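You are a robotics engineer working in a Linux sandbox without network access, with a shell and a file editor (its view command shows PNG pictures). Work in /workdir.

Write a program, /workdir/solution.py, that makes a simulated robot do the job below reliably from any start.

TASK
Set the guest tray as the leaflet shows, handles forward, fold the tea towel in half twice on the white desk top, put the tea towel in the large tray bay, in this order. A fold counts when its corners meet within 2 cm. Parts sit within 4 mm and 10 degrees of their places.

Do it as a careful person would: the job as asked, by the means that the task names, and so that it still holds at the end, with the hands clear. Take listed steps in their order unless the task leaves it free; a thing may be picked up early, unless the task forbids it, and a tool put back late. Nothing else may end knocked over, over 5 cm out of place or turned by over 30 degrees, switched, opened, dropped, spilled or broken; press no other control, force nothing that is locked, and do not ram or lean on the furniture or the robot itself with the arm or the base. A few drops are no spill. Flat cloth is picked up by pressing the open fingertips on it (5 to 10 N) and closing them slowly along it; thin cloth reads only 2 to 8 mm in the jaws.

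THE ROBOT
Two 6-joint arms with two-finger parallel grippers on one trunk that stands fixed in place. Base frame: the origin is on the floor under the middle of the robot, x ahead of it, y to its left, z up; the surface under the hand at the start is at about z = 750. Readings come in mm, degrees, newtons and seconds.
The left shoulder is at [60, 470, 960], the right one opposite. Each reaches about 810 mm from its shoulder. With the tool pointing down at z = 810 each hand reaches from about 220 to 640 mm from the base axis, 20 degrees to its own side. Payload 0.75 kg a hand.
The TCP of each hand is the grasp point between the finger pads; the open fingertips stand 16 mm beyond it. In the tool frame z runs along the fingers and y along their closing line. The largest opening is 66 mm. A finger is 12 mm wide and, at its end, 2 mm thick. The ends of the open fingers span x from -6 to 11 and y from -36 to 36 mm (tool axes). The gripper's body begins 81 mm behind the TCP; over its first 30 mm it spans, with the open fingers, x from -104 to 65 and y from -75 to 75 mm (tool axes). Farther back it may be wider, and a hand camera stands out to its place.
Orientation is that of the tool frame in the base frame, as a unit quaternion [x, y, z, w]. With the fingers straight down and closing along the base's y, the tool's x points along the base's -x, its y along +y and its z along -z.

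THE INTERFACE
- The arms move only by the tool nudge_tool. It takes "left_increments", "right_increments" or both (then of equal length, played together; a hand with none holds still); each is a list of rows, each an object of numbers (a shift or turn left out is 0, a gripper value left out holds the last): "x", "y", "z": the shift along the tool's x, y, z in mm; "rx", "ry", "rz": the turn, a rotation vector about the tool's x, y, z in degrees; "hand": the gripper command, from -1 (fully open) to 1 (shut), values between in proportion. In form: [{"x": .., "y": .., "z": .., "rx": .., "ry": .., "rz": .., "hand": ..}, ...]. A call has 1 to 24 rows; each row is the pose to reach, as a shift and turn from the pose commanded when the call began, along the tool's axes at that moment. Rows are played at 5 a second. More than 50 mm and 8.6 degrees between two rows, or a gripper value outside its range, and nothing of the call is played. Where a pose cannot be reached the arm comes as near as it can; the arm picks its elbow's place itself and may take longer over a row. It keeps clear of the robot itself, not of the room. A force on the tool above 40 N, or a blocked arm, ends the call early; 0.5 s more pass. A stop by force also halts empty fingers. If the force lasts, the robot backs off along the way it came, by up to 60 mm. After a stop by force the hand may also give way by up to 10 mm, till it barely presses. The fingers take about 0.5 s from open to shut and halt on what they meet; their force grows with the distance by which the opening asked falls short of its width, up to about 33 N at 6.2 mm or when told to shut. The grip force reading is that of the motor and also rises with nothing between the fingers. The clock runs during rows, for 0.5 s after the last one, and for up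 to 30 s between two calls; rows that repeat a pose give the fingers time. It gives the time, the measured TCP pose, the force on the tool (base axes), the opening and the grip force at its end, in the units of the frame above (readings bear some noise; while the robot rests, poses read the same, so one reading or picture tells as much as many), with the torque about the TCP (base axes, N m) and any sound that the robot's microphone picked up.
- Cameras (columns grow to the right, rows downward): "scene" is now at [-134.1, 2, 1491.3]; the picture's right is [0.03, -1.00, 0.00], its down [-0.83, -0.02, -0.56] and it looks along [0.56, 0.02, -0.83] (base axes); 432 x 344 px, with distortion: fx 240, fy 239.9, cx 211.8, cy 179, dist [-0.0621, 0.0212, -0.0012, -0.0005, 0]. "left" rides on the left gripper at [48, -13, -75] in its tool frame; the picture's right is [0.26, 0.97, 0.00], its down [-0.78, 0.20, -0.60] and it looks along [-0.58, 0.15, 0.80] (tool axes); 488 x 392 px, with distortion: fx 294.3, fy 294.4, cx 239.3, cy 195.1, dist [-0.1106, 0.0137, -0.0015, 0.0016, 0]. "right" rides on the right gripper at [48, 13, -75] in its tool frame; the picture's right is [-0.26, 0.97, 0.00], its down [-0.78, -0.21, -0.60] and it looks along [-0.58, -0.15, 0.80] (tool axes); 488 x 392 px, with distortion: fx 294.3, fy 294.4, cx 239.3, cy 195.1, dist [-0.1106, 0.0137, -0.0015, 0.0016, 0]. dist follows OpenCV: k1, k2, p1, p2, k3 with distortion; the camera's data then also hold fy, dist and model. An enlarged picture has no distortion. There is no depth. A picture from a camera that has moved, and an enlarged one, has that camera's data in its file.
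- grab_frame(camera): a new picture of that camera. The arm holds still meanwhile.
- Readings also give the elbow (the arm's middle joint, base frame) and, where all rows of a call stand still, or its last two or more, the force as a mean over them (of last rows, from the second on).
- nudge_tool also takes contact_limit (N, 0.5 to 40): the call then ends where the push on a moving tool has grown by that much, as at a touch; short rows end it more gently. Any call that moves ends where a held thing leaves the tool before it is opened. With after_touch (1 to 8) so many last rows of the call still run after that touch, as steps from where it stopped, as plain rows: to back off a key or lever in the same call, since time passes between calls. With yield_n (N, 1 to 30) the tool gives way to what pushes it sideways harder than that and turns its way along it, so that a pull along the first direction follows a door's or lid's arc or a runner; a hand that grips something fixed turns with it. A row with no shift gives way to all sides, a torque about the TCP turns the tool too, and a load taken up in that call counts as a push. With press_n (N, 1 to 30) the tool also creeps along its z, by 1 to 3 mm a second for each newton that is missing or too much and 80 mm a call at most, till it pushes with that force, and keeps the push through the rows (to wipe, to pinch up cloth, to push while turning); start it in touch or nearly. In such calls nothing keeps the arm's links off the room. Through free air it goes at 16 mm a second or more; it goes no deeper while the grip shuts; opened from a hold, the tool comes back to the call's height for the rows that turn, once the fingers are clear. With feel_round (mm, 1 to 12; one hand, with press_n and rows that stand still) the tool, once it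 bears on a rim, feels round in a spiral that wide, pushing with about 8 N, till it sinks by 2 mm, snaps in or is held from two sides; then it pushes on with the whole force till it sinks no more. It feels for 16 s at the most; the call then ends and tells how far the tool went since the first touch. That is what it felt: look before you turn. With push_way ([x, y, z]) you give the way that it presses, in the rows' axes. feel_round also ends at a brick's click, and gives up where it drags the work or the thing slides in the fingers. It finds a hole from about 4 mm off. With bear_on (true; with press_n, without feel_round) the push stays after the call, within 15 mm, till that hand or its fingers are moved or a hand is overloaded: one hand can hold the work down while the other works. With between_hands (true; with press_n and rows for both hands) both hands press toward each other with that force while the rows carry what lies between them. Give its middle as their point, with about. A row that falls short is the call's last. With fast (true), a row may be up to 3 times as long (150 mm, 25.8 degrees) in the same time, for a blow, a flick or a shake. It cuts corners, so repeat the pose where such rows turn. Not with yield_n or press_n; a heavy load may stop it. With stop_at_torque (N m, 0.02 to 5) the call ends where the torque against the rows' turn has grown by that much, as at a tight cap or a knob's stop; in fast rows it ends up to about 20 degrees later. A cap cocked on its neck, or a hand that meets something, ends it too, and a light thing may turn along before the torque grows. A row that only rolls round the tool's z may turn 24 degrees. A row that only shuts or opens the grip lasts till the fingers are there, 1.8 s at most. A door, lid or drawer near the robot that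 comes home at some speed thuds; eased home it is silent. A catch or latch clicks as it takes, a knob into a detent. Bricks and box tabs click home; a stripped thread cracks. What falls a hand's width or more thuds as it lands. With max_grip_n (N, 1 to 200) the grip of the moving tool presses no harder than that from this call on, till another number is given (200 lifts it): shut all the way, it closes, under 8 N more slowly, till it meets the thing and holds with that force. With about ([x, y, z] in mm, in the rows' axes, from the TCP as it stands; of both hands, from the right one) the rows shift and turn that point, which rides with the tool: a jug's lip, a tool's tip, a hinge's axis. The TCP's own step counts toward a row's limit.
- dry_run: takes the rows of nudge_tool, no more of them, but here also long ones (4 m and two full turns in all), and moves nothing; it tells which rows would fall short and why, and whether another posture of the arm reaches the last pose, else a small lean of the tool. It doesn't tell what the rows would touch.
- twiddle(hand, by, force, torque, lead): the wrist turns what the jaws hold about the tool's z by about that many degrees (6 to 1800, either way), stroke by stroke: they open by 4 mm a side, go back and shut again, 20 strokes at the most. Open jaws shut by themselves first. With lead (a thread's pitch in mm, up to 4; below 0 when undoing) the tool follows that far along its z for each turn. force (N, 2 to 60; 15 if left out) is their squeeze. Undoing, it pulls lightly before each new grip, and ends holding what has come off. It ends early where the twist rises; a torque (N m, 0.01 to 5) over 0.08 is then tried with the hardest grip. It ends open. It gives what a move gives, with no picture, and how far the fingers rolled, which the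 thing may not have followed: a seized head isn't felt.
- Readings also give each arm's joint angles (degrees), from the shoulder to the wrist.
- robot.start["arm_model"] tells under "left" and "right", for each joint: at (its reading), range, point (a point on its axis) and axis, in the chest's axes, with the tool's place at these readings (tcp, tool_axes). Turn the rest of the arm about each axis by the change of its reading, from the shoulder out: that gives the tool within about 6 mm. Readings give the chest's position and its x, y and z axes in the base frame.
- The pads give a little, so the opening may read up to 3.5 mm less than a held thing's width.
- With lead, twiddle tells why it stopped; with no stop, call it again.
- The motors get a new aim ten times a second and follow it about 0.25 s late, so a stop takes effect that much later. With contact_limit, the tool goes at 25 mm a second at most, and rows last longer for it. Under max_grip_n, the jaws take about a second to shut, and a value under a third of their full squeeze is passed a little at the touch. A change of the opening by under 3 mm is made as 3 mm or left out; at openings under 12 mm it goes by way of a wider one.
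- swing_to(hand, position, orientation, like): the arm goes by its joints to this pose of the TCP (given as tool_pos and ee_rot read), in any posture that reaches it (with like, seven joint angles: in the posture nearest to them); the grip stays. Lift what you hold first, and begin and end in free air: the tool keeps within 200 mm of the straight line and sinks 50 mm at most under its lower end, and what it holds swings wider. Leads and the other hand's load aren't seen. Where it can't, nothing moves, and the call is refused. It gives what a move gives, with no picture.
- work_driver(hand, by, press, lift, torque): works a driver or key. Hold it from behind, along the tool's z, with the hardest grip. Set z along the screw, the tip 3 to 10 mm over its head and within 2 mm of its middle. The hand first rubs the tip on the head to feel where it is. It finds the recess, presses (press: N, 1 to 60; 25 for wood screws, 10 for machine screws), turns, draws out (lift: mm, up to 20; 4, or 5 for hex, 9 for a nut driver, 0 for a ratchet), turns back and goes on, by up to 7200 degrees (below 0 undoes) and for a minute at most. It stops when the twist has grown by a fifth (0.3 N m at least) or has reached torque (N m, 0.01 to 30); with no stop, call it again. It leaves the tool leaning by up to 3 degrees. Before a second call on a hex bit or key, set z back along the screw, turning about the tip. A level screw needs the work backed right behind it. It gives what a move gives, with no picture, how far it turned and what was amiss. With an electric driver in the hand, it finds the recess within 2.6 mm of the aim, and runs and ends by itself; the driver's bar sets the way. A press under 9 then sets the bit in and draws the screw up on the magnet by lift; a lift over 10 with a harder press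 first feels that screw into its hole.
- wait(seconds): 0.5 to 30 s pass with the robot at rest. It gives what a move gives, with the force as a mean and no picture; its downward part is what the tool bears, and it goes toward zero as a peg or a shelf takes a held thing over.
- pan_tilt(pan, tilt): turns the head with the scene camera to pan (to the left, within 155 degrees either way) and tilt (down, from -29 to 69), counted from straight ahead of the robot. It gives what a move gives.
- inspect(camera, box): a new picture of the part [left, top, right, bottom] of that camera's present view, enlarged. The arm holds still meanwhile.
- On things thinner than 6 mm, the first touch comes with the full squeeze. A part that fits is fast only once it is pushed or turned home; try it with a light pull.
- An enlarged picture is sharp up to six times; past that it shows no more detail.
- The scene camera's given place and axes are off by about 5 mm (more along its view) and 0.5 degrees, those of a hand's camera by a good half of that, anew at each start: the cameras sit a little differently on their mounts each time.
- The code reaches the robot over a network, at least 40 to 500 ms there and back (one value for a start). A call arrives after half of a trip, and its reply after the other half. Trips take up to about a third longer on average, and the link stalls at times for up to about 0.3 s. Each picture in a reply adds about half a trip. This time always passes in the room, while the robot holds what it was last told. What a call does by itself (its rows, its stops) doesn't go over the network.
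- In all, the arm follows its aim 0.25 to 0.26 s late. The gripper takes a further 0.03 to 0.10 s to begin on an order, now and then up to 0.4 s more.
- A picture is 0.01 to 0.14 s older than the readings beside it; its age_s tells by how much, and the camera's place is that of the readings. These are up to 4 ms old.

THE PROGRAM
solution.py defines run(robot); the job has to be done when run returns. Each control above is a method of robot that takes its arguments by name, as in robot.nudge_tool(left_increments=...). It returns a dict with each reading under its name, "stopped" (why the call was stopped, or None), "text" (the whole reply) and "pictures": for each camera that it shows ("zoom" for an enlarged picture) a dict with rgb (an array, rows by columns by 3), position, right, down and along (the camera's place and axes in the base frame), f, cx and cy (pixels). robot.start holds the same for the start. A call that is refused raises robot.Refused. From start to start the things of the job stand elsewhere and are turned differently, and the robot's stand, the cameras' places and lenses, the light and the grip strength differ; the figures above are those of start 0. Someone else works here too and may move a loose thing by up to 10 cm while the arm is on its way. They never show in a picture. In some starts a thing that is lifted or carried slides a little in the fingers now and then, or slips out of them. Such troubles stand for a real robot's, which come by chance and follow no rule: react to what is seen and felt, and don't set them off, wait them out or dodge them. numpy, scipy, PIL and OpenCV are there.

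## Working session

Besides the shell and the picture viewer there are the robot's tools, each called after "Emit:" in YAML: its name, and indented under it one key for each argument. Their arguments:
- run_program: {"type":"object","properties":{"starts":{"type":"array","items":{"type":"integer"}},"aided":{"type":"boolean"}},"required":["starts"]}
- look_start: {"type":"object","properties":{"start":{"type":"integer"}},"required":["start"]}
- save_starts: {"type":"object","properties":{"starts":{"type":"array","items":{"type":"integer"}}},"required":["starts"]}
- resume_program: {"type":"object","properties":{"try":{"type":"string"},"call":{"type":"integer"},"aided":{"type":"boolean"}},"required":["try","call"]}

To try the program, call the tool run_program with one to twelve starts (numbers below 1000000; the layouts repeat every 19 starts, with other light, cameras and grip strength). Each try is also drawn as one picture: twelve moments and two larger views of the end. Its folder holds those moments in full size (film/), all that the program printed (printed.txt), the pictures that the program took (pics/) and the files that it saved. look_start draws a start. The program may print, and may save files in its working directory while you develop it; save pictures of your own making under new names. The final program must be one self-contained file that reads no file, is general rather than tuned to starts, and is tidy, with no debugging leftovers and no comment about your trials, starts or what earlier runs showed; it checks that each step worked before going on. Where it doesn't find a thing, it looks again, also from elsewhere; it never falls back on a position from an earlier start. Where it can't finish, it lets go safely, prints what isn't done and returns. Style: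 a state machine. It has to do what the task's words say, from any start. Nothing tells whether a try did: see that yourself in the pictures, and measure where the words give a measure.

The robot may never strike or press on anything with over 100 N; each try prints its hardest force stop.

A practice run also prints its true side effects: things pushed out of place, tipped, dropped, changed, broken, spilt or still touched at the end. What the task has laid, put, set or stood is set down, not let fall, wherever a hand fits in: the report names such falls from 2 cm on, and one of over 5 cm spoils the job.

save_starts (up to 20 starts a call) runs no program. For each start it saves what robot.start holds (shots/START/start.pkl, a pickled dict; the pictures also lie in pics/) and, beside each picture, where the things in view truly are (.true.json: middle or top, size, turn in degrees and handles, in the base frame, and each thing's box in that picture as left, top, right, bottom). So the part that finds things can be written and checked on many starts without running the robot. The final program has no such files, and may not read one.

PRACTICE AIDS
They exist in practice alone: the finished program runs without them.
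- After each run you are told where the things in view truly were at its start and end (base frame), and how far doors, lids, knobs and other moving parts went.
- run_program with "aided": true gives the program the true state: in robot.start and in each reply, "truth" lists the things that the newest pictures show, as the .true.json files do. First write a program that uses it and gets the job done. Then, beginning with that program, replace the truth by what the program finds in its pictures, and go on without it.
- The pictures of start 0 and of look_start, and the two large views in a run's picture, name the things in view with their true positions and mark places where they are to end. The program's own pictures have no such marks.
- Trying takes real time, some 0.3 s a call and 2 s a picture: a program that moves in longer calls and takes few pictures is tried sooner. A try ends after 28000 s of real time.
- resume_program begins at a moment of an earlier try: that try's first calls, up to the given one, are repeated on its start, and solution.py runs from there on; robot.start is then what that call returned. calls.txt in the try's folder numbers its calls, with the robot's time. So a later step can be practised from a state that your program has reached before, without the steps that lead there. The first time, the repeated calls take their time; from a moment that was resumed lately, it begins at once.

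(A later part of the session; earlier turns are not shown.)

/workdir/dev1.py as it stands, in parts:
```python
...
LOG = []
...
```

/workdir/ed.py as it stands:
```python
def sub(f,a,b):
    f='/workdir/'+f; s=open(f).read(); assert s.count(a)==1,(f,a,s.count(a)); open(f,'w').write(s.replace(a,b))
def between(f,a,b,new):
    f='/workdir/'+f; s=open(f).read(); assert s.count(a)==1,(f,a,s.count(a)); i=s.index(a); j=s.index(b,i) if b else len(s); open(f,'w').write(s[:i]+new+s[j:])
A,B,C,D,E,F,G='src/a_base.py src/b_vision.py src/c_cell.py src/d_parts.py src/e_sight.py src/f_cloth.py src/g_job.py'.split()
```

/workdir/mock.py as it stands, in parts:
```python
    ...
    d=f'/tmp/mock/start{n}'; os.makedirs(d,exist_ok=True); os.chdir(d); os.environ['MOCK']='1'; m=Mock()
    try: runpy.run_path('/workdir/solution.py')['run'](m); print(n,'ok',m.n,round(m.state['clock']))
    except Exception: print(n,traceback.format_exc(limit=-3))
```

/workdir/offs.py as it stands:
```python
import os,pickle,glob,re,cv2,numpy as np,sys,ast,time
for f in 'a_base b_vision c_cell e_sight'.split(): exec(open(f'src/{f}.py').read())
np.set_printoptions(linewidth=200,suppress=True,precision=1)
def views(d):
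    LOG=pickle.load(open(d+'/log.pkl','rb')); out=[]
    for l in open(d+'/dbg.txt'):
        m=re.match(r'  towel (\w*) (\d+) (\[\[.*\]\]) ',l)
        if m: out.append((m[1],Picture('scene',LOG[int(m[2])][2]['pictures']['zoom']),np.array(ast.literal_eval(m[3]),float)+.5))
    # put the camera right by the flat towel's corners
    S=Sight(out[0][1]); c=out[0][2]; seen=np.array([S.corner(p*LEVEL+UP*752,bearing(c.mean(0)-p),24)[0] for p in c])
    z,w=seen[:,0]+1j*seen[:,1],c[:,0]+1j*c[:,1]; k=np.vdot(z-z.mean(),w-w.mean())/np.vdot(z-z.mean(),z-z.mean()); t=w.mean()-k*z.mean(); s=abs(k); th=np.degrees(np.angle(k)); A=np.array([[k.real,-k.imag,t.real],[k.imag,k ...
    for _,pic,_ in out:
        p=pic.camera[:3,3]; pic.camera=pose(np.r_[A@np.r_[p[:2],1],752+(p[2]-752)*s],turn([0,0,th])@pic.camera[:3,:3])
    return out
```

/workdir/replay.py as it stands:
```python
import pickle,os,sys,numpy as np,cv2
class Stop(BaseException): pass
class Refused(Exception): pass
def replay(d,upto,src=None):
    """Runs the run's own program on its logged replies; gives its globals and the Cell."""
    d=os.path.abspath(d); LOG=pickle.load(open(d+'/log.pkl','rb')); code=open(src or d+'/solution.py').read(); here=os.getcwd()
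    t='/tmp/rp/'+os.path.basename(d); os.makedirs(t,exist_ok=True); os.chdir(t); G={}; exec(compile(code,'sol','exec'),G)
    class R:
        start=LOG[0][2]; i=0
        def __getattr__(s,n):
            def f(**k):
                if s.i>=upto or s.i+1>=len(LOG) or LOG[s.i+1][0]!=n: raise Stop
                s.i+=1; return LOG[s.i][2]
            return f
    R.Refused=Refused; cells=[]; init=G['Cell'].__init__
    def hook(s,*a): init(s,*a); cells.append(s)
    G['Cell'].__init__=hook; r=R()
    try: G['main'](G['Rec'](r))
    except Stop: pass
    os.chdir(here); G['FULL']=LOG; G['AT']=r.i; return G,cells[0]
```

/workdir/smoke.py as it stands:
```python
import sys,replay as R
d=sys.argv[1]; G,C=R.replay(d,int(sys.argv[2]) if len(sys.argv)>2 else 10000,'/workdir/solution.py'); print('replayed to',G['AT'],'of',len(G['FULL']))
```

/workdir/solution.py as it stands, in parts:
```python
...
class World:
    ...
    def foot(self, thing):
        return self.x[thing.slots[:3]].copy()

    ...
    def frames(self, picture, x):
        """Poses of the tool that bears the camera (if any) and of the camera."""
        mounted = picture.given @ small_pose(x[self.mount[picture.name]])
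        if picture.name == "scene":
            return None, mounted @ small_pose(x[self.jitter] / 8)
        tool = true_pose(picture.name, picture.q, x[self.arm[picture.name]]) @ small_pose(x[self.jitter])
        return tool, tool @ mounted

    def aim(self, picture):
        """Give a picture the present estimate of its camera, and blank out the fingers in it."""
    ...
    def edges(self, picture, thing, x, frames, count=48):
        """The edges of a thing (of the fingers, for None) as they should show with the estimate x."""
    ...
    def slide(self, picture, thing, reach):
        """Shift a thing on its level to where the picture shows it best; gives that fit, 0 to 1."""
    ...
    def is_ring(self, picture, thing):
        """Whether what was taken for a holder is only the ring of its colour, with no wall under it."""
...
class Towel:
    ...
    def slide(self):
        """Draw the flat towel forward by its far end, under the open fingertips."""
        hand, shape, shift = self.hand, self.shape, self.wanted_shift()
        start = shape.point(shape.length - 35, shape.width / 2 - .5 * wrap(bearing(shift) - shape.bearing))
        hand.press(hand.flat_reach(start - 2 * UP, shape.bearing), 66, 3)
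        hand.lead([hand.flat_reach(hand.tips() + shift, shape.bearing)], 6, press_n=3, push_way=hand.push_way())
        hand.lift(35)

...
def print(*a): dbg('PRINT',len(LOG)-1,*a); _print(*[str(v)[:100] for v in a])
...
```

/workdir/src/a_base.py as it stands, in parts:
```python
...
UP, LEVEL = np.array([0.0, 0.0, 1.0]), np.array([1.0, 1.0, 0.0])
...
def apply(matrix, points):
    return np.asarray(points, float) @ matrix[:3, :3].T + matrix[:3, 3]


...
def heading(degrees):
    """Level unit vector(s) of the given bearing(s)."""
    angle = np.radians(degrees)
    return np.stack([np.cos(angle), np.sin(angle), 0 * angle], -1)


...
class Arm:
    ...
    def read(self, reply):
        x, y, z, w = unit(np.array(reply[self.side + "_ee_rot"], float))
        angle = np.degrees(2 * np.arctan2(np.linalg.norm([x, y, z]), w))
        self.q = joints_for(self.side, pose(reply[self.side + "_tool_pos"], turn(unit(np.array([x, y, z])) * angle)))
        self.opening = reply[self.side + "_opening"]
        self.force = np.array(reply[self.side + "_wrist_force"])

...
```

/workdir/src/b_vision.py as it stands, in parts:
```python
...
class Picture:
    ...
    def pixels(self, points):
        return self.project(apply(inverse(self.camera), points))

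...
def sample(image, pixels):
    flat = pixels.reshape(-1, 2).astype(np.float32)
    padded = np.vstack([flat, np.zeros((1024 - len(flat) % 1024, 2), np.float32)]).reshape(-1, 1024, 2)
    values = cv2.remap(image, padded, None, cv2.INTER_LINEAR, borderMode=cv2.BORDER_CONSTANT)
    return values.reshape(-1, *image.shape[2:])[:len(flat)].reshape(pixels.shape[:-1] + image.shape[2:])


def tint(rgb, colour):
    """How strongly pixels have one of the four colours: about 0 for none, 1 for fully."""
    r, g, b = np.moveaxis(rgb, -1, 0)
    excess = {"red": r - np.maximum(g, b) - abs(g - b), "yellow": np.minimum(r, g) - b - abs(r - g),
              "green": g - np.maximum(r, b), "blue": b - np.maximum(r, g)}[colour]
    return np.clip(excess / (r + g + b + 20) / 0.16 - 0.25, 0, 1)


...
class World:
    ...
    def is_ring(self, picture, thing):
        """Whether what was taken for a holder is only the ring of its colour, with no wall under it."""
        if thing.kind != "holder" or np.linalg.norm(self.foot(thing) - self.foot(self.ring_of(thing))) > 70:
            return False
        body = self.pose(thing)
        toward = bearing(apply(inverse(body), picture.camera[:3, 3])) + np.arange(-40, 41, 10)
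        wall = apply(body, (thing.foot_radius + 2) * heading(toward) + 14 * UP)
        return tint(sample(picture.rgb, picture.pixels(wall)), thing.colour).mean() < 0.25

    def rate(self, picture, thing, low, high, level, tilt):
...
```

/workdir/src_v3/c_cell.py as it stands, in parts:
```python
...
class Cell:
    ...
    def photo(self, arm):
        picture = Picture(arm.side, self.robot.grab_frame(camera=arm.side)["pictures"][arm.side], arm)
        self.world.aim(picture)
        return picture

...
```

Emit:
run_program:
  starts: [589,590,591,592,595,596]
  aided: true

```text
start 589: the program ran to its end; ended at 214 s after 119 calls; force stops 0; side effects: none; picture: runs/046_start589/film.png
truly, at the start (base frame, mm): guest tray middle [401.0, 32.0, 760.0], turned -90.0 degrees; red cup holder middle [458.0, -195.0, 776.0], turned 180.0 degrees; small white cup middle [353.0, -282.0, 786.0], turned -87.0 degrees; yellow cup holder middle [294.0, -195.0, 776.0], turned 180.0 degrees; small white cup middle [441.0, -297.0, 786.0], turned -117.0 degrees; green cup holder middle [547.0, -173.0, 776.0], turned 88.0 degrees; small white cup middle [395.0, -429.0, 780.0], turned -55.0 degrees; blue cup holder middle [376.0, -195.0, 776.0], turned 180.0 degrees; small white cup middle [555.0, -249.0, 786.0], turned -85.0 degrees; tea towel middle [478.0, 403.0, 751.0], its own corners [[233.0, 465.0, 752.0], [337.0, 190.0, 751.0], [725.0, 341.0, 754.0], [615.0, 617.0, 752.0]], 99% lying open; white desk top top [507.0, 34.0, 750.0], turned -90.0 degrees; large tray bay top [346.0, 31.0, 755.0], turned -90.0 degrees; tray leaflet middle [699.0, -60.0, 883.0], turned -90.0 degrees; cup board middle [414.0, -250.0, 753.0], turned -90.0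 degrees
truly, at the end (base frame, mm): guest tray middle [401.0, 32.0, 760.0], turned -90.0 degrees; red cup holder middle [458.0, -195.0, 776.0], turned 180.0 degrees; small white cup middle [353.0, -282.0, 786.0], turned -87.0 degrees; yellow cup holder middle [294.0, -195.0, 776.0], turned 180.0 degrees; small white cup middle [441.0, -297.0, 786.0], turned -117.0 degrees; green cup holder middle [547.0, -173.0, 776.0], turned 88.0 degrees; small white cup middle [480.0, 11.0, 786.0], turned 171.0 degrees; blue cup holder middle [325.0, -14.0, 792.0], turned 21.0 degrees; small white cup middle [555.0, -249.0, 786.0], turned -85.0 degrees; tea towel middle [478.0, 403.0, 751.0], its own corners [[233.0, 465.0, 752.0], [337.0, 190.0, 751.0], [725.0, 341.0, 754.0], [615.0, 617.0, 752.0]], 99% lying open; white desk top top [507.0, 34.0, 750.0], turned -90.0 degrees; large tray bay top [346.0, 31.0, 755.0], turned -90.0 degrees; cup board middle [414.0, -250.0, 753.0], turned -90.0 degrees
g: no grip was found for the blue holder
g: no grip was found for the blue holder
g: no grip was found for the blue holder
g: no grip was found for the blue holder
g: no grip was found for the blue holder
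g: no grip was found for the blue holder
g: no grip was found for the blue holder
g: no grip was found for the blue holder
g: no grip was found for the blue holder
g: no grip was found for the blue holder
Not done: setting the tray, folding the towel, putting the towel in the large bay
real 440 cpu 51

start 590: the program ran to its end; ended at 432 s after 192 calls; force stops 0; side effects: none; picture: runs/046_start590/film.png
truly, at the start (base frame, mm): guest tray middle [415.0, 36.0, 760.0], turned -87.0 degrees; red cup holder middle [460.0, -414.0, 770.0], turned 89.0 degrees; small white cup middle [322.0, -282.0, 786.0], turned -82.0 degrees; yellow cup holder middle [599.0, -399.0, 770.0], turned -87.0 degrees; small white cup middle [362.0, -413.0, 780.0], turned -138.0 degrees; green cup holder middle [540.0, -195.0, 776.0], turned -180.0 degrees; small white cup middle [484.0, -293.0, 786.0], turned 28.0 degrees; blue cup holder middle [376.0, -195.0, 776.0], turned -180.0 degrees; small white cup middle [460.0, -173.0, 786.0], turned 16.0 degrees; tea towel middle [515.0, 358.0, 751.0], its own corners [[315.0, 513.0, 752.0], [301.0, 219.0, 751.0], [718.0, 202.0, 754.0], [727.0, 500.0, 752.0]], 99% lying open; white desk top top [507.0, 35.0, 750.0], turned -90.0 degrees; large tray bay top [361.0, 33.0, 755.0], turned -87.0 degrees; cup board middle [414.0, -250.0, 753.0], turned -90.0 degrees
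truly, at the end (base frame, mm): guest tray middle [414.0, 34.0, 760.0], turned -87.0 degrees; red cup holder middle [460.0, -414.0, 770.0], turned 89.0 degrees; small white cup middle [322.0, -282.0, 786.0], turned -82.0 degrees; yellow cup holder middle [599.0, -399.0, 770.0], turned -87.0 degrees; small white cup middle [362.0, -413.0, 780.0], turned -138.0 degrees; green cup holder middle [540.0, -195.0, 776.0], turned -180.0 degrees; small white cup middle [484.0, -293.0, 786.0], turned 28.0 degrees; blue cup holder middle [403.0, -21.0, 790.0], turned 81.0 degrees; small white cup middle [460.0, -173.0, 786.0], turned 16.0 degrees; tea towel middle [515.0, 358.0, 751.0], its own corners [[315.0, 513.0, 752.0], [301.0, 219.0, 751.0], [718.0, 202.0, 754.0], [727.0, 500.0, 752.0]], 99% lying open; white desk top top [507.0, 35.0, 750.0], turned -90.0 degrees; large tray bay top [360.0, 31.0, 755.0], turned -87.0 degrees; cup board middle [414.0, -250.0, 753.0], turned -90.0 degrees
g: the blue holder is not where it was
g: the blue holder is not where it was
g: the blue holder is not where it was
g: the blue holder is not where it was
g: the jaws missed the blue holder
g: no grip was found for the blue holder
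g: the blue holder is not where it was
g: the left arm was stopped: stopped in row 6 (left hand): the force on the tool changed by as much 
g: no grip was found for the blue holder
g: the blue holder is not where it was
Not done: setting the tray, folding the towel, putting the towel in the large bay
real 754 cpu 51

start 591: the program ran to its end; ended at 334 s after 137 calls; force stops 0; side effects: none; picture: runs/046_start591/film.png
truly, at the start (base frame, mm): guest tray middle [408.0, 26.0, 760.0], turned -93.0 degrees; red cup holder middle [467.0, -189.0, 776.0], turned -179.0 degrees; small white cup middle [305.0, -298.0, 786.0], turned -89.0 degrees; yellow cup holder middle [303.0, -193.0, 776.0], turned -179.0 degrees; small white cup middle [296.0, -388.0, 780.0], turned -143.0 degrees; green cup holder middle [467.0, -397.0, 770.0], turned -1.0 degrees; small white cup middle [583.0, -402.0, 780.0], turned 150.0 degrees; blue cup holder middle [385.0, -191.0, 776.0], turned -179.0 degrees; small white cup middle [386.0, -290.0, 786.0], turned -3.0 degrees; tea towel middle [519.0, 411.0, 751.0], its own corners [[313.0, 558.0, 752.0], [311.0, 263.0, 751.0], [728.0, 264.0, 754.0], [725.0, 561.0, 752.0]], 99% lying open; white desk top top [507.0, 34.0, 750.0], turned -90.0 degrees; large tray bay top [353.0, 29.0, 755.0], turned -93.0 degrees; cup board middle [424.0, -245.0, 753.0], turned -89.0 degrees; tray leaflet middle [699.0, -60.0, 883.0], turned -90.0 degrees
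truly, at the end (base frame, mm): guest tray middle [408.0, 26.0, 760.0], turned -93.0 degrees; red cup holder middle [467.0, -189.0, 776.0], turned -179.0 degrees; small white cup middle [305.0, -298.0, 786.0], turned -89.0 degrees; yellow cup holder middle [303.0, -193.0, 776.0], turned -179.0 degrees; small white cup middle [357.0, 107.0, 785.0], turned 107.0 degrees; green cup holder middle [467.0, -397.0, 770.0], turned -1.0 degrees; small white cup middle [583.0, -402.0, 780.0], turned 150.0 degrees; blue cup holder middle [385.0, -191.0, 776.0], turned -179.0 degrees; small white cup middle [349.0, -15.0, 785.0], turned -107.0 degrees; tea towel middle [519.0, 411.0, 751.0], its own corners [[313.0, 558.0, 752.0], [311.0, 263.0, 751.0], [728.0, 264.0, 754.0], [725.0, 561.0, 752.0]], 99% lying open; white desk top top [507.0, 34.0, 750.0], turned -90.0 degrees; large tray bay top [353.0, 29.0, 755.0], turned -93.0 degrees; cup board middle [424.0, -245.0, 753.0], turned -89.0 degrees
Not done: setting the tray, folding the towel, putting the towel in the large bay
real 636 cpu 38

start 592: the program ran to its end; ended at 331 s after 153 calls; force stops 0; side effects: none; picture: runs/046_start592/film.png
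truly, at the start (base frame, mm): guest tray middle [401.0, 16.0, 760.0], turned -89.0 degrees; red cup holder middle [472.0, -419.0, 770.0], turned -106.0 degrees; small white cup middle [294.0, -300.0, 786.0], turned -90.0 degrees; yellow cup holder middle [294.0, -195.0, 776.0], turned 180.0 degrees; small white cup middle [460.0, -302.0, 786.0], turned -69.0 degrees; green cup holder middle [478.0, -196.0, 776.0], turned 119.0 degrees; small white cup middle [674.0, -350.0, 780.0], turned 1.0 degrees; blue cup holder middle [376.0, -195.0, 776.0], turned 180.0 degrees; small white cup middle [540.0, -300.0, 786.0], turned -90.0 degrees; tea towel middle [502.0, 405.0, 751.0], its own corners [[326.0, 587.0, 752.0], [270.0, 298.0, 751.0], [680.0, 222.0, 754.0], [732.0, 515.0, 752.0]], 99% lying open; white desk top top [507.0, 35.0, 750.0], turned -90.0 degrees; large tray bay top [346.0, 15.0, 755.0], turned -89.0 degrees; cup board middle [414.0, -250.0, 753.0], turned -90.0 degrees; tray leaflet middle [704.0, -37.0, 883.0], turned -88.0 degrees
truly, at the end (base frame, mm): guest tray middle [401.0, 16.0, 760.0], turned -89.0 degrees; red cup holder middle [472.0, -419.0, 770.0], turned -106.0 degrees; small white cup middle [294.0, -300.0, 786.0], turned -90.0 degrees; yellow cup holder middle [294.0, -195.0, 776.0], turned 180.0 degrees; small white cup middle [348.0, -56.0, 785.0], turned -14.0 degrees; green cup holder middle [478.0, -196.0, 776.0], turned 119.0 degrees; small white cup middle [674.0, -350.0, 780.0], turned 1.0 degrees; blue cup holder middle [376.0, -195.0, 776.0], turned 180.0 degrees; small white cup middle [356.0, 94.0, 785.0], turned -139.0 degrees; tea towel middle [502.0, 405.0, 751.0], its own corners [[326.0, 587.0, 752.0],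 [270.0, 298.0, 751.0], [680.0, 222.0, 754.0], [732.0, 515.0, 752.0]], 99% lying open; white desk top top [507.0, 35.0, 750.0], turned -90.0 degrees; large tray bay top [346.0, 15.0, 755.0], turned -89.0 degrees; cup board middle [414.0, -250.0, 753.0], turned -90.0 degrees
g: no grip was found for the white cup
Not done: setting the tray, folding the towel, putting the towel in the large bay
real 648 cpu 39

start 595: the program ran to its end; ended at 312 s after 135 calls; force stops 0; side effects: none; picture: runs/046_start595/film.png
truly, at the start (base frame, mm): guest tray middle [364.0, -30.0, 760.0], turned -90.0 degrees; red cup holder middle [281.0, -451.0, 770.0], turned 72.0 degrees; small white cup middle [244.0, -350.0, 786.0], turned -90.0 degrees; yellow cup holder middle [244.0, -245.0, 776.0], turned 180.0 degrees; small white cup middle [384.0, -339.0, 786.0], turned 169.0 degrees; green cup holder middle [439.0, -239.0, 776.0], turned 54.0 degrees; small white cup middle [450.0, -468.0, 780.0], turned 2.0 degrees; blue cup holder middle [326.0, -245.0, 776.0], turned 180.0 degrees; small white cup middle [666.0, -360.0, 780.0], turned -66.0 degrees; tea towel middle [487.0, 371.0, 751.0], its own corners [[303.0, 545.0, 752.0], [260.0, 253.0, 751.0], [673.0, 196.0, 754.0], [712.0, 491.0, 752.0]], 99% lying open; white desk top top [457.0, -16.0, 750.0], turned -90.0 degrees; large tray bay top [309.0, -30.0, 755.0], turned -90.0 degrees; cup board middle [364.0, -300.0, 753.0], turned -90.0 degrees; tray leaflet middle [648.0, -92.0, 883.0], turned -88.0 degrees
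truly, at the end (base frame, mm): guest tray middle [364.0, -30.0, 760.0], turned -90.0 degrees; red cup holder middle [281.0, -451.0, 770.0], turned 72.0 degrees; small white cup middle [244.0, -350.0, 786.0], turned -90.0 degrees; yellow cup holder middle [315.0, 10.0, 775.0], turned 139.0 degrees; small white cup middle [308.0, -107.0, 785.0], turned -142.0 degrees; green cup holder middle [439.0, -239.0, 776.0], turned 54.0 degrees; small white cup middle [450.0, -468.0, 780.0], turned 2.0 degrees; blue cup holder middle [326.0, -245.0, 776.0], turned 180.0 degrees; small white cup middle [666.0, -360.0, 780.0], turned -66.0 degrees; tea towel middle [487.0, 371.0, 751.0], its own corners [[303.0, 545.0, 752.0], [260.0, 253.0, 751.0], [673.0, 196.0, 754.0], [712.0, 491.0, 752.0]], 99% lying open; white desk top top [457.0, -16.0, 750.0], turned -90.0 degrees; large tray bay top [310.0, -30.0, 755.0], turned -90.0 degrees; cup board middle [364.0, -300.0, 753.0], turned -90.0 degrees
Not done: setting the tray, folding the towel, putting the towel in the large bay
real 598 cpu 22

start 596: the program ran to its end; ended at 310 s after 138 calls; force stops 0; side effects: none; picture: runs/046_start596/film.png
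truly, at the start (base frame, mm): guest tray middle [400.0, 49.0, 760.0], turned -93.0 degrees; red cup holder middle [450.0, -175.0, 776.0], turned 179.0 degrees; small white cup middle [455.0, -429.0, 780.0], turned 83.0 degrees; yellow cup holder middle [287.0, -172.0, 776.0], turned 179.0 degrees; small white cup middle [458.0, -267.0, 786.0], turned -6.0 degrees; green cup holder middle [643.0, -411.0, 770.0], turned 89.0 degrees; small white cup middle [542.0, -251.0, 786.0], turned 152.0 degrees; blue cup holder middle [365.0, -169.0, 776.0], turned 9.0 degrees; small white cup middle [546.0, -170.0, 786.0], turned -87.0 degrees; tea towel middle [496.0, 405.0, 751.0], its own corners [[340.0, 605.0, 752.0], [253.0, 323.0, 751.0], [653.0, 204.0, 754.0], [735.0, 490.0, 752.0]], 99% lying open; white desk top top [507.0, 34.0, 750.0], turned -90.0 degrees; large tray bay top [346.0, 52.0, 755.0], turned -93.0 degrees; cup board middle [405.0, -229.0, 753.0], turned -91.0 degrees; tray leaflet middle [705.0, -51.0, 883.0], turned -89.0 degrees
truly, at the end (base frame, mm): guest tray middle [400.0, 49.0, 760.0], turned -93.0 degrees; red cup holder middle [450.0, -175.0, 776.0], turned 179.0 degrees; small white cup middle [455.0, -429.0, 780.0], turned 83.0 degrees; yellow cup holder middle [287.0, -172.0, 776.0], turned 179.0 degrees; small white cup middle [348.0, 127.0, 785.0], turned -77.0 degrees; green cup holder middle [643.0, -411.0, 770.0], turned 89.0 degrees; small white cup middle [297.0, 8.0, 785.0], turned -172.0 degrees; blue cup holder middle [365.0, -169.0, 776.0], turned 9.0 degrees; small white cup middle [546.0, -170.0, 786.0], turned -87.0 degrees; tea towel middle [496.0, 405.0, 751.0], its own corners [[340.0, 605.0, 752.0], [253.0,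 323.0, 751.0], [653.0, 204.0, 754.0], [735.0, 490.0, 752.0]], 99% lying open; white desk top top [507.0, 34.0, 750.0], turned -90.0 degrees; large tray bay top [346.0, 52.0, 755.0], turned -93.0 degrees; cup board middle [405.0, -229.0, 753.0], turned -91.0 degrees
Not done: setting the tray, folding the towel, putting the towel in the large bay
real 595 cpu 28
```

```bash
cd /workdir; for s in 589 590 591 592 595 596; do echo == $s; grep -E "LAID|PRELUDE|Trace|Error|plan|PRINT|in hand|FIN.*tilt true [1-9]" runs/046_start$s/dbg.txt | cut -c1-170 | awk '!s[substr($0,1,40)]++' | head -22; done
```

```text
== 589
LAID 56 cup white 474.88139120256886 33.24057424535749 775.7603658063766 -69.64333835924249
LAID 74 holder blue 337.96736616417417 -36.45605885414555 776.9211282474928 112.47527211096194
 plan blue holder [499.7 -85.4 775. ] 0 tilt [-61.3 -23.8] cost 10234.8 right lean 74 turn -0 to [344.2   0.5 763.2] 10 tipped 20
PRINT 82 g: no grip was found for the blue holder
 plan blue holder [500.2 -84.9 775. ] 0 tilt [-56.8 -32.3] cost 16400.9 left lean -34 turn 180 to [342.7   0.1 755. ] -110 tipped -0
PRINT 86 g: no grip was found for the blue holder
 plan blue holder [500.4 -84.9 774.9] 0 tilt [-56.9 -33.1] cost 16400.9 left lean -34 turn 180 to [342.5  -0.  755. ] -110 tipped -0
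PRINT 90 g: no grip was found for the blue holder
 plan blue holder [499.6 -84.8 775.4] 0 tilt [-55.6 -32.5] cost 16400.9 left lean -34 turn 180 to [342.5  -0.1 755. ] -110 tipped -0
PRINT 94 g: no grip was found for the blue holder
 plan blue holder [499.5 -84.9 775.3] 0 tilt [-55.5 -31.7] cost 16401.0 left lean -34 turn 180 to [342.4  -0.3 755. ] -110 tipped -0
PRINT 98 g: no grip was found for the blue holder
 plan blue holder [499.5 -85.1 775.4] 0 tilt [-55.5 -32.5] cost 16401.0 left lean -34 turn 180 to [342.4  -0.4 755. ] -110 tipped -0
PRINT 102 g: no grip was found for the blue holder
PRINT 106 g: no grip was found for the blue holder
 plan blue holder [499.7 -85.1 775.6] 0 tilt [-55.1 -34.9] cost 16400.9 left lean -34 turn 180 to [342.3  -0.6 755. ] -110 tipped -0
PRINT 110 g: no grip was found for the blue holder
 plan blue holder [499.6 -85.4 775.5] 0 tilt [-55.4 -34.3] cost 16400.9 left lean -34 turn 180 to [342.2  -0.7 755. ] -110 tipped -0
PRINT 114 g: no grip was found for the blue holder
 plan blue holder [499.8 -85.7 775.4] 0 tilt [-56.1 -33.6] cost 16400.9 left lean -34 turn 180 to [342.3  -0.8 755. ] -110 tipped -0
PRINT 118 g: no grip was found for the blue holder
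PRINT 118 Not done: setting the tray, folding the towel, putting the towel in the large bay
== 590
LAID 56 holder blue 433.2150702298098 -17.935035872128427 778.2868917776185 174.9288617742501
 plan blue holder [530.7 -69.1 775.5] 0 tilt [-55.3 -35.5] cost 1.3 left lean -34 turn 180 to [367.2  23.2 755. ] -106 tipped -0
 plan blue holder [533.1 -55.6 765.7] 0 tilt [-47.7 -32. ] cost 4.4 left lean 34 turn -0 to [367.2  23.2 755. ] -6 tipped -0
PRINT 69 g: the blue holder is not where it was
 plan blue holder [531.5 -69.4 775.6] 0 tilt [-56.3 -36.9] cost 1.1 left lean -34 turn 180 to [367.   23.1 755. ] -106 tipped -0
 plan blue holder [530.4 -53.  767. ] 0 tilt [-48.5 -32.4] cost 2.5 left lean -34 turn 180 to [367.   23.1 755. ] -106 tipped -0
PRINT 82 g: the blue holder is not where it was
 plan blue holder [528.7 -71.  775.7] 0 tilt [-61.5 -26.2] cost 3.4 left lean 34 turn -0 to [366.9  22.9 755. ] -6 tipped -0
PRINT 92 g: the blue holder is not where it was
 plan blue holder [530.3 -70.2 775.5] 0 tilt [-62.5 -27.5] cost 3.3 left lean -34 turn 180 to [366.9  23.  755. ] -106 tipped -0
 plan blue holder [533.2 -55.3 763.9] 0 tilt [-54.5 -23.6] cost 8.0 left lean 34 turn -0 to [366.9  23.  755. ] -6 tipped -0
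PRINT 105 g: the blue holder is not where it was
 plan blue holder [530.6 -69.6 775.4] 0 tilt [-55.5 -35.3] cost 3.2 left lean -34 turn 180 to [366.7  23.  755. ] -106 tipped -0
 plan blue holder [532.5 -55.1 766.2] 0 tilt [-46.5 -33.8] cost 6.4 left lean -34 turn 180 to [366.7  23.  755. ] -106 tipped -0
PRINT 124 g: the jaws missed the blue holder
 plan blue holder [528.4 -71.2 775.4] 0 tilt [-51.9 -36.3] cost 5.6 left lean -34 turn 180 to [365.6  20.1 755. ] -107 tipped -0
 plan blue holder [531.7 -59.  766.4] 0 tilt [-43.7 -35.1] cost 24401.3 left lean 58 turn -0 to [366.   20.  759.2] -7 tipped 10
PRINT 135 g: no grip was found for the blue holder
 plan blue holder [528.5 -72.3 775.4] 0 tilt [-56.7 -33.3] cost 5.3 left lean -34 turn 180 to [365.6  20.  755. ] -107 tipped -0
 plan blue holder [530.7 -57.4 766.4] 0 tilt [-48.1 -31.3] cost 9.7 left lean 34 turn -0 to [365.6  20.  755. ] -7 tipped -0
PRINT 149 g: the blue holder is not where it was
 plan blue holder [528.2 -72.2 775.3] 0 tilt [-57.1 -33. ] cost 5.3 left lean -34 turn 180 to [365.5  20.  755. ] -107 tipped -0
== 591
LAID 56 cup white 344.5738983519103 111.89723818308579 774.5514575966092 -171.14791997628535
LAID 73 cup white 336.1543537011721 -41.65419629383368 774.5514575966092 160.48220255930048
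 plan white cup [328.5 -36.3 778.3] 0 tilt [-29.5 -77.6] cost 1.6 right lean 74 turn -0 to [350.3 -11.1 758.7] 17 tipped 10
 plan white cup [330.4 -36.3 774.9] 0 tilt [-29.1 -77.4] cost 1.6 right lean 74 turn -0 to [350.3 -11.1 758.7] 17 tipped 10
  in hand rim [1.5 0.2 3.4] axis [-55.1  -0.7 -15.6] h [-15.6  -0.3  55.1] est-true [26.9 -8.8 38.9] handle -178 tilt true 83 est [-30.5 -77.3] z 800.0 votes 3.0
  in hand rim [ 1.8 -0.4  2.9] axis [-54.9  -1.4 -16.3] h [-16.3  -0.8  54.9] est-true [-4.7  1.6  6.9] handle -145 tilt true 10 est [-1.9  9.1] z 783.0 votes 3.0
 plan white cup [340.3 112.9 775.8] 0 tilt [ 15.6 -81.5] cost 1.6 left lean 74 turn -0 to [357.3 107.6 758.7] 7 tipped 10
 plan white cup [340.7 113.  775.3] 0 tilt [ 15.4 -81.4] cost 1.6 left lean 74 turn -0 to [357.3 107.6 758.7] 7 tipped 10
  in hand rim [ 1.3 -1.2  3.4] axis [-55.    1.  -15.9] h [-15.9   0.4  55. ] est-true [35.2  4.  39.7] handle -5 tilt true 74 est [ 15.2 -83.5] z 797.0 votes 3.0
  in hand rim [1.9 0.4 4. ] axis [-51.5   1.4 -25.1] h [-25.1  -0.5  51.5] est-true [-1.6  3.1  0.8] handle -12 tilt true 1 est [-0.5 -0.2] z 786.0 votes 3.0
PRINT 136 Not done: setting the tray, folding the towel, putting the towel in the large bay
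PRINT 137 real 636 cpu 38
== 592
LAID 57 cup white 464.9240197409141 -26.873748082406166 775.7642840981504 165.87925508882057
LAID 76 cup white 368.5030888426433 -71.69267967577916 775.7642840981504 -34.87638136035063
 plan white cup [370.5 -65.7 777.3] 0 tilt [49.3 65.5] cost 1.0 right lean 58 turn -0 to [353.1  92.8 755. ] 31 tipped -0
 plan white cup [372.4 -66.5 774.5] 0 tilt [49.1 66.1] cost 1.0 right lean 58 turn -0 to [353.1  92.8 755. ] 31 tipped -0
  in hand rim [ 0.6 -0.9  5.3] axis [-48.7   0.7 -30.1] h [-30.1   0.2  48.7] est-true [-12.2  24.2  37.8] handle -122 tilt true 70 est [50.7 56.5] z 793.0 votes 3.0
 plan white cup [446.7   3.1 777.5] 0 tilt [-25.8 -79.3] cost 8.1 left lean -74 turn 180 to [355.9 -58.  762.3] -29 tipped 20
 plan white cup [448.6   3.1 775.8] 0 tilt [-25.9 -79.3] cost 10021.4 left lean -74 turn 180 to [355.9 -58.  762.3] -29 tipped 20
PRINT 119 g: no grip was found for the white cup
 plan white cup [448.1   3.  775.9] 0 tilt [-25.8 -79.2] cost 15.9 left lean -74 turn 180 to [355.6 -58.3 762.3] -29 tipped 20
 plan white cup [448.3   3.1 775.8] 0 tilt [-25.9 -79.2] cost 17.5 left lean -74 turn 180 to [355.6 -58.3 762.3] -29 tipped 20
  in hand rim [2.2 2.8 3. ] axis [ 55.4   0.7 -14.5] h [14.5  0.3 55.4] est-true [36.8 -5.1 35.7] handle 18 tilt true 83 est [-26.5 -79.7] z 806.0 votes 3.0
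  in hand rim [0.7 1.  3.1] axis [ 55.3  -0.9 -15. ] h [15.   0.  55.3] est-true [-2.   6.2  9.8] handle 72 tilt true 20 est [ 8.2 17.7] z 780.0 votes 3.0
PRINT 152 Not done: setting the tray, folding the towel, putting the towel in the large bay
PRINT 153 real 648 cpu 39
== 595
LAID 57 holder yellow 429.12873886926127 -17.854983337975693 776.9268951161635 170.5769324953362
LAID 76 cup white 330.8866486716737 -119.52345208423236 775.7661326750474 -32.033188979785805
 plan yellow holder [423.  -17.4 782.5] 121 tilt [  -1.6 -101. ] cost 2.6 right lean 66 turn -0 to [317.3   0.5 759.2] 100 tipped 10
 plan yellow holder [416.7 -17.4 791.1] 121 tilt [  -2.4 -102.6] cost 2.3 right lean 66 turn -0 to [317.3   0.5 759.2] 100 tipped 10
  in hand rim [ 0.7 -0.7 -4.9] axis [-54.2  -1.8 -18.5] h [-18.5  -0.5  54.2] est-true [ 13.9 -12.3  65.8] handle 162 tilt true 108 est [  -1.4 -108.1] z 796.0 votes 3.0
 plan white cup [ 333.1 -118.6  775.6] 0 tilt [40.3 70.8] cost 0.5 right lean 58 turn -0 to [ 316.5 -106.5  755. ] 140 tipped -0
 plan white cup [ 334.1 -119.   774.1] 0 tilt [40.4 70.9] cost 0.5 right lean 58 turn -0 to [ 316.5 -106.5  755. ] 140 tipped -0
  in hand rim [ 2.5 -0.   8.3] axis [-45.4   1.8 -35. ] h [-34.9   1.   45.4] est-true [-18.5  13.9  26.6] handle -1 tilt true 80 est [36.9 67.3] z 804.0 votes 3.0
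  in hand rim [ 1.8 -0.1  5.8] axis [-47.1   4.4 -32.3] h [-32.3   0.7  47.3] est-true [ 8.5 -1.6  1. ] handle 11 tilt true 3 est [-0.4 -4. ] z 786.0 votes 3.0
PRINT 134 Not done: setting the tray, folding the towel, putting the towel in the large bay
PRINT 135 real 598 cpu 22
== 596
LAID 58 cup white 357.97152474008027 111.80028371876129 775.7619291103902 -67.19875922336536
LAID 77 cup white 435.58469517854405 -29.581207550795163 775.7619291103902 -47.64798511639789
 plan white cup [454.  -27.9 778.2] 0 tilt [66.3 51.8] cost 1.8 right lean 66 turn -0 to [299.7   4.6 755. ] 117 tipped -0
 plan white cup [443.1 -27.5 790.1] 0 tilt [65.6 58.9] cost 1.9 right lean 66 turn -0 to [299.7   4.6 755. ] 117 tipped -0
  in hand rim [ 2.8 -0.2  1.2] axis [-52.7  -0.9 -22.6] h [-22.6   0.1  52.7] est-true [-19.1  16.   36.4] handle 15 tilt true 89 est [67.4 58.3] z 824.0 votes 3.0
  in hand rim [ 2.7  0.  -1.7] axis [-51.2   0.2 -25.8] h [-25.8  -0.7  51.2] est-true [ 1.9 -4.5  0.9] handle 17 tilt true 1 est [3.8 0.8] z 787.0 votes 3.0
 plan white cup [356.  108.1 782. ] 0 tilt [78.  26.8] cost 2.2 left lean 74 turn -0 to [351.2 120.8 758.7] -113 tipped 10
 plan white cup [361.2 108.8 774.6] 0 tilt [77.3 26.4] cost 1.7 left lean 66 turn -0 to [351.3 121.1 755. ] -113 tipped -0
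  in hand rim [1.7 0.4 4.1] axis [-52.2  -0.3 -23.6] h [-23.6   0.2  52.2] est-true [-7.6 23.1 39.8] handle 7 tilt true 84 est [78.9 28.4] z 797.0 votes 3.0
  in hand rim [1.7 0.4 2.6] axis [-51.7   0.3 -24.6] h [-24.6   0.1  51.7] est-true [ 2.3 -4.6  1. ] handle 56 tilt true 0 est [-1.2  0.6] z 784.0 votes 3.0
PRINT 137 Not done: setting the tray, folding the towel, putting the towel in the large bay
PRINT 138 real 595 cpu 28
```

```bash
cd /workdir && cat > sv12.py <<'EOF'
# sv12.py RUNDIR:call,call ... : raw pictures of calls
exec(open('offs.py').read())
ims=[]
for a in sys.argv[1:]:
    d,cs=a.split(':'); LOG=pickle.load(open(d+'/log.pkl','rb'))
    for i in map(int,cs.split(',')):
        while not LOG[i][2].get('pictures') or LOG[i][0] not in('inspect','grab_frame'): i+=1
        rgb=list(LOG[i][2]['pictures'].values())[0]['rgb'].astype(float); im=cv2.resize(np.clip(rgb*100/rgb.mean(),0,255).astype(np.uint8),(400,320),interpolation=cv2.INTER_AREA)[:,:,::-1].copy(); cv2.putText(im,f'{d[-3:]} {i}',(3,14),0,.5,(0,0,255),1); ims.append(im)
n=min(3,len(ims)); ims+=[ims[0]*0]*(-len(ims)%n)
cv2.imwrite('v/a.png',np.vstack([np.hstack(ims[k:k+n]) for k in range(0,len(ims),n)]))
EOF
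sed -n '/LAID 74/,/PRINT 82/p' runs/046_start589/dbg.txt | cut -c1-150;  sed -n '/LAID 56/,/PRINT 69/p' runs/046_start590/dbg.txt | cut -c1-150; python3 sv12.py runs/046_start589:76,81,82 runs/046_start590:58,61,65
```

```text
LAID 74 holder blue 337.96736616417417 -36.45605885414555 776.9211282474928 112.47527211096194
STATE check_tray 76 171
   learn 77 scene 3 missed ['green ring'] jump [0. 0. 0.] [0. 0. 0.] jit 0.3
   learn 78 scene 6 missed [] jump [0. 0. 0.] [0. 0. 0.] jit 0.5
   learn 79 scene 1 missed [] jump [0. 0. 0.] [0. 0. 0.] jit 0.3
   learn 80 scene 2 missed [] jump [0. 0. 0.] [0. 0. 0.] jit 0.3
   learn 81 scene 1 missed [] jump [0. 0. 0.] [0. 0. 0.] jit 0.4
   learn 82 scene 4 missed ['green ring'] jump [0. 0. 0.] [0. 0. 0.] jit 0.8
STATE stand_up 82 171
 plan blue holder [499.7 -85.4 775. ] 0 tilt [-61.3 -23.8] cost 10234.8 right lean 74 turn -0 to [344.2   0.5 763.2] 10 tipped 20
PRINT 82 g: no grip was found for the blue holder
LAID 56 holder blue 433.2150702298098 -17.935035872128427 778.2868917776185 174.9288617742501
STATE check_tray 58 135
   learn 59 scene 4 missed [] jump [0. 0. 0.] [0. 0. 0.] jit 0.5
   learn 60 scene 7 missed [] jump [0. 0. 0.] [0. 0. 0.] jit 0.3
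   learn 61 scene 1 missed [] jump [0. 0. 0.] [0. 0. 0.] jit 0.1
   learn 62 scene 2 missed [] jump [0. 0. 0.] [0. 0. 0.] jit 0.3
STATE stand_up 62 135
 plan blue holder [530.7 -69.1 775.5] 0 tilt [-55.3 -35.5] cost 1.3 left lean -34 turn 180 to [367.2  23.2 755. ] -106 tipped -0
   learn 65 left 5 missed ['blue holder'] jump [-0.  -0.6  1.1] [-0.1 -0.   0. ] jit 1.4
   learn 65 left 6 missed [] jump [-0.1 -0.2  0.5] [-0.1 -0.   0. ] jit 1.0
  look blue holder est-true [139.5 -38.   26.7] handle 8 tilt true 84 est [-47.7 -32. ] z 739.0 votes 0.0
 plan blue holder [533.1 -55.6 765.7] 0 tilt [-47.7 -32. ] cost 4.4 left lean 34 turn -0 to [367.2  23.2 755. ] -6 tipped -0
    jaws 66 66 66.0
   learn 69 left 4 missed ['blue holder'] jump [0.5 0.1 0.6] [-0.1 -0.   0.1] jit 1.1
   learn 69 left 3 missed ['blue holder'] jump [ 0.3 -0.2  0.3] [ 0.  0. -0.] jit 0.7
PRINT 69 g: the blue holder is not where it was
```

View /workdir/v/a.png

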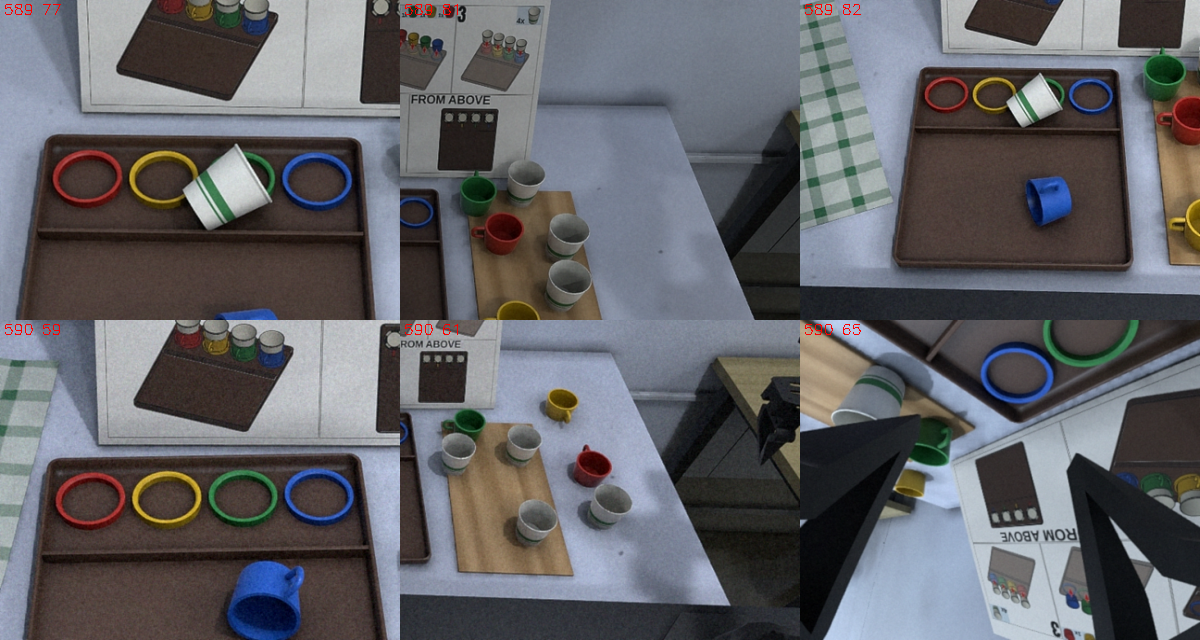

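```bash
cd /workdir && python3 - <<'EOF'
exec(open('ed.py').read())
sub(B,'''        wall = apply(body, (thing.foot_radius + 2) * heading(toward) + 14 * UP)
        return tint(sample(picture.rgb, picture.pixels(wall)), thing.colour).mean() < 0.25
''','''        wall = apply(body, [26 * heading(toward) + height * UP for height in (8, 14, 20, 26)])
        return tint(sample(picture.rgb, picture.pixels(wall)), thing.colour).mean() < 0.6
''')
EOF
sh mk.sh p3.py p5.py p7.py; export OMP_NUM_THREADS=1; (python3 smoke.py runs/046_start589 82 >/dev/null 2>&1; tail -4 /tmp/rp/046_start589/dbg.txt | cut -c1-200) & python3 smoke.py runs/046_start590 62 2>&1 | tail -1; tail -4 /tmp/rp/046_start590/dbg.txt | cut -c1-200; wait;  python3 off20.py runs/045_start589 runs/045_start592 | grep holder
```

```text
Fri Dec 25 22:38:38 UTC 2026
replayed to 62 of 193
   learn 61 scene 1 missed [] jump [0. 0. 0.] [0. 0. 0.] jit 0.1
   learn 62 scene 2 missed [] jump [0. 0. 0.] [0. 0. 0.] jit 0.3
STATE stand_up 62 135
 plan blue holder [531.4 -66.7 775.3] 0 tilt [-41.2 -42.7] cost 7.0 left lean -34 turn 180 to [367.2  23.3 755. ] -106 tipped -0
STATE stand_up 82 171
 plan blue holder [501.7 -83.4 775.2] 0 tilt [-50.5 -40.2] cost 16400.9 left lean -34 turn 180 to [342.8   0.3 755. ] -110 tipped -0
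PRINT 82 g: no grip was found for the blue holder
STATE check_tray 82 171
589 red holder 0.55 (0.0s) 0.82 (0.3s) 0.85 (2.0s) seen True support 0.85 mid-true [-4.1 -0.4  2.1] tilt 52 15
589 blue holder 0.23 (0.0s) 0.26 (0.4s) 0.96 (1.8s) seen True support 0.97 mid-true [ 7.2  2.8 -0.7] tilt 84 84
592 yellow holder 0.24 (0.0s) 0.31 (0.3s) 0.90 (1.9s) seen True support 0.91 mid-true [13.9 11.  -8.6] tilt 85 84
592 blue holder 0.10 (0.0s) 0.19 (0.2s) 0.74 (0.9s) seen True support 0.94 mid-true [ 1.3 -2.5  5.2] tilt 82 84
```

```bash
cd /workdir && cat > off23.py <<'EOF'
import replay as R,numpy as np,cv2
G,C=R.replay('runs/046_start590',62,'/workdir/solution.py'); W=C.world; th=W.holders[3]; pic=G['Picture']('scene',G['FULL'][62][2]['pictures']['zoom']); W.aim(pic)
print(W.is_ring(pic,th),W.foot(th),W.foot(W.rings[3]),W.slide(pic,th,1))
im=cv2.resize(np.clip(pic.rgb*110/pic.rgb.mean(),0,255).astype(np.uint8)[:,:,::-1],None,fx=4,fy=4); e=W.edges(pic,th,W.x,W.frames(pic,W.x))
for p in e.pixels: cv2.circle(im,tuple((p*4+1.5).astype(int)),1,(255,0,255),-1)
c=pic.pixels(W.foot(th))*4; t=cv2.resize((G['tint'](pic.rgb,'blue')*255).astype(np.uint8),None,fx=4,fy=4)
cv2.imwrite('v/a.png',np.hstack([cv2.getRectSubPix(i,(400,400),tuple(map(float,c))) for i in (im,np.dstack([t]*3))]))
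EOF
OMP_NUM_THREADS=1 python3 off23.py
```

```text
False [531.4 -66.7 775.3] [543.7 -58.  755.1] 0.9111833028246069
```

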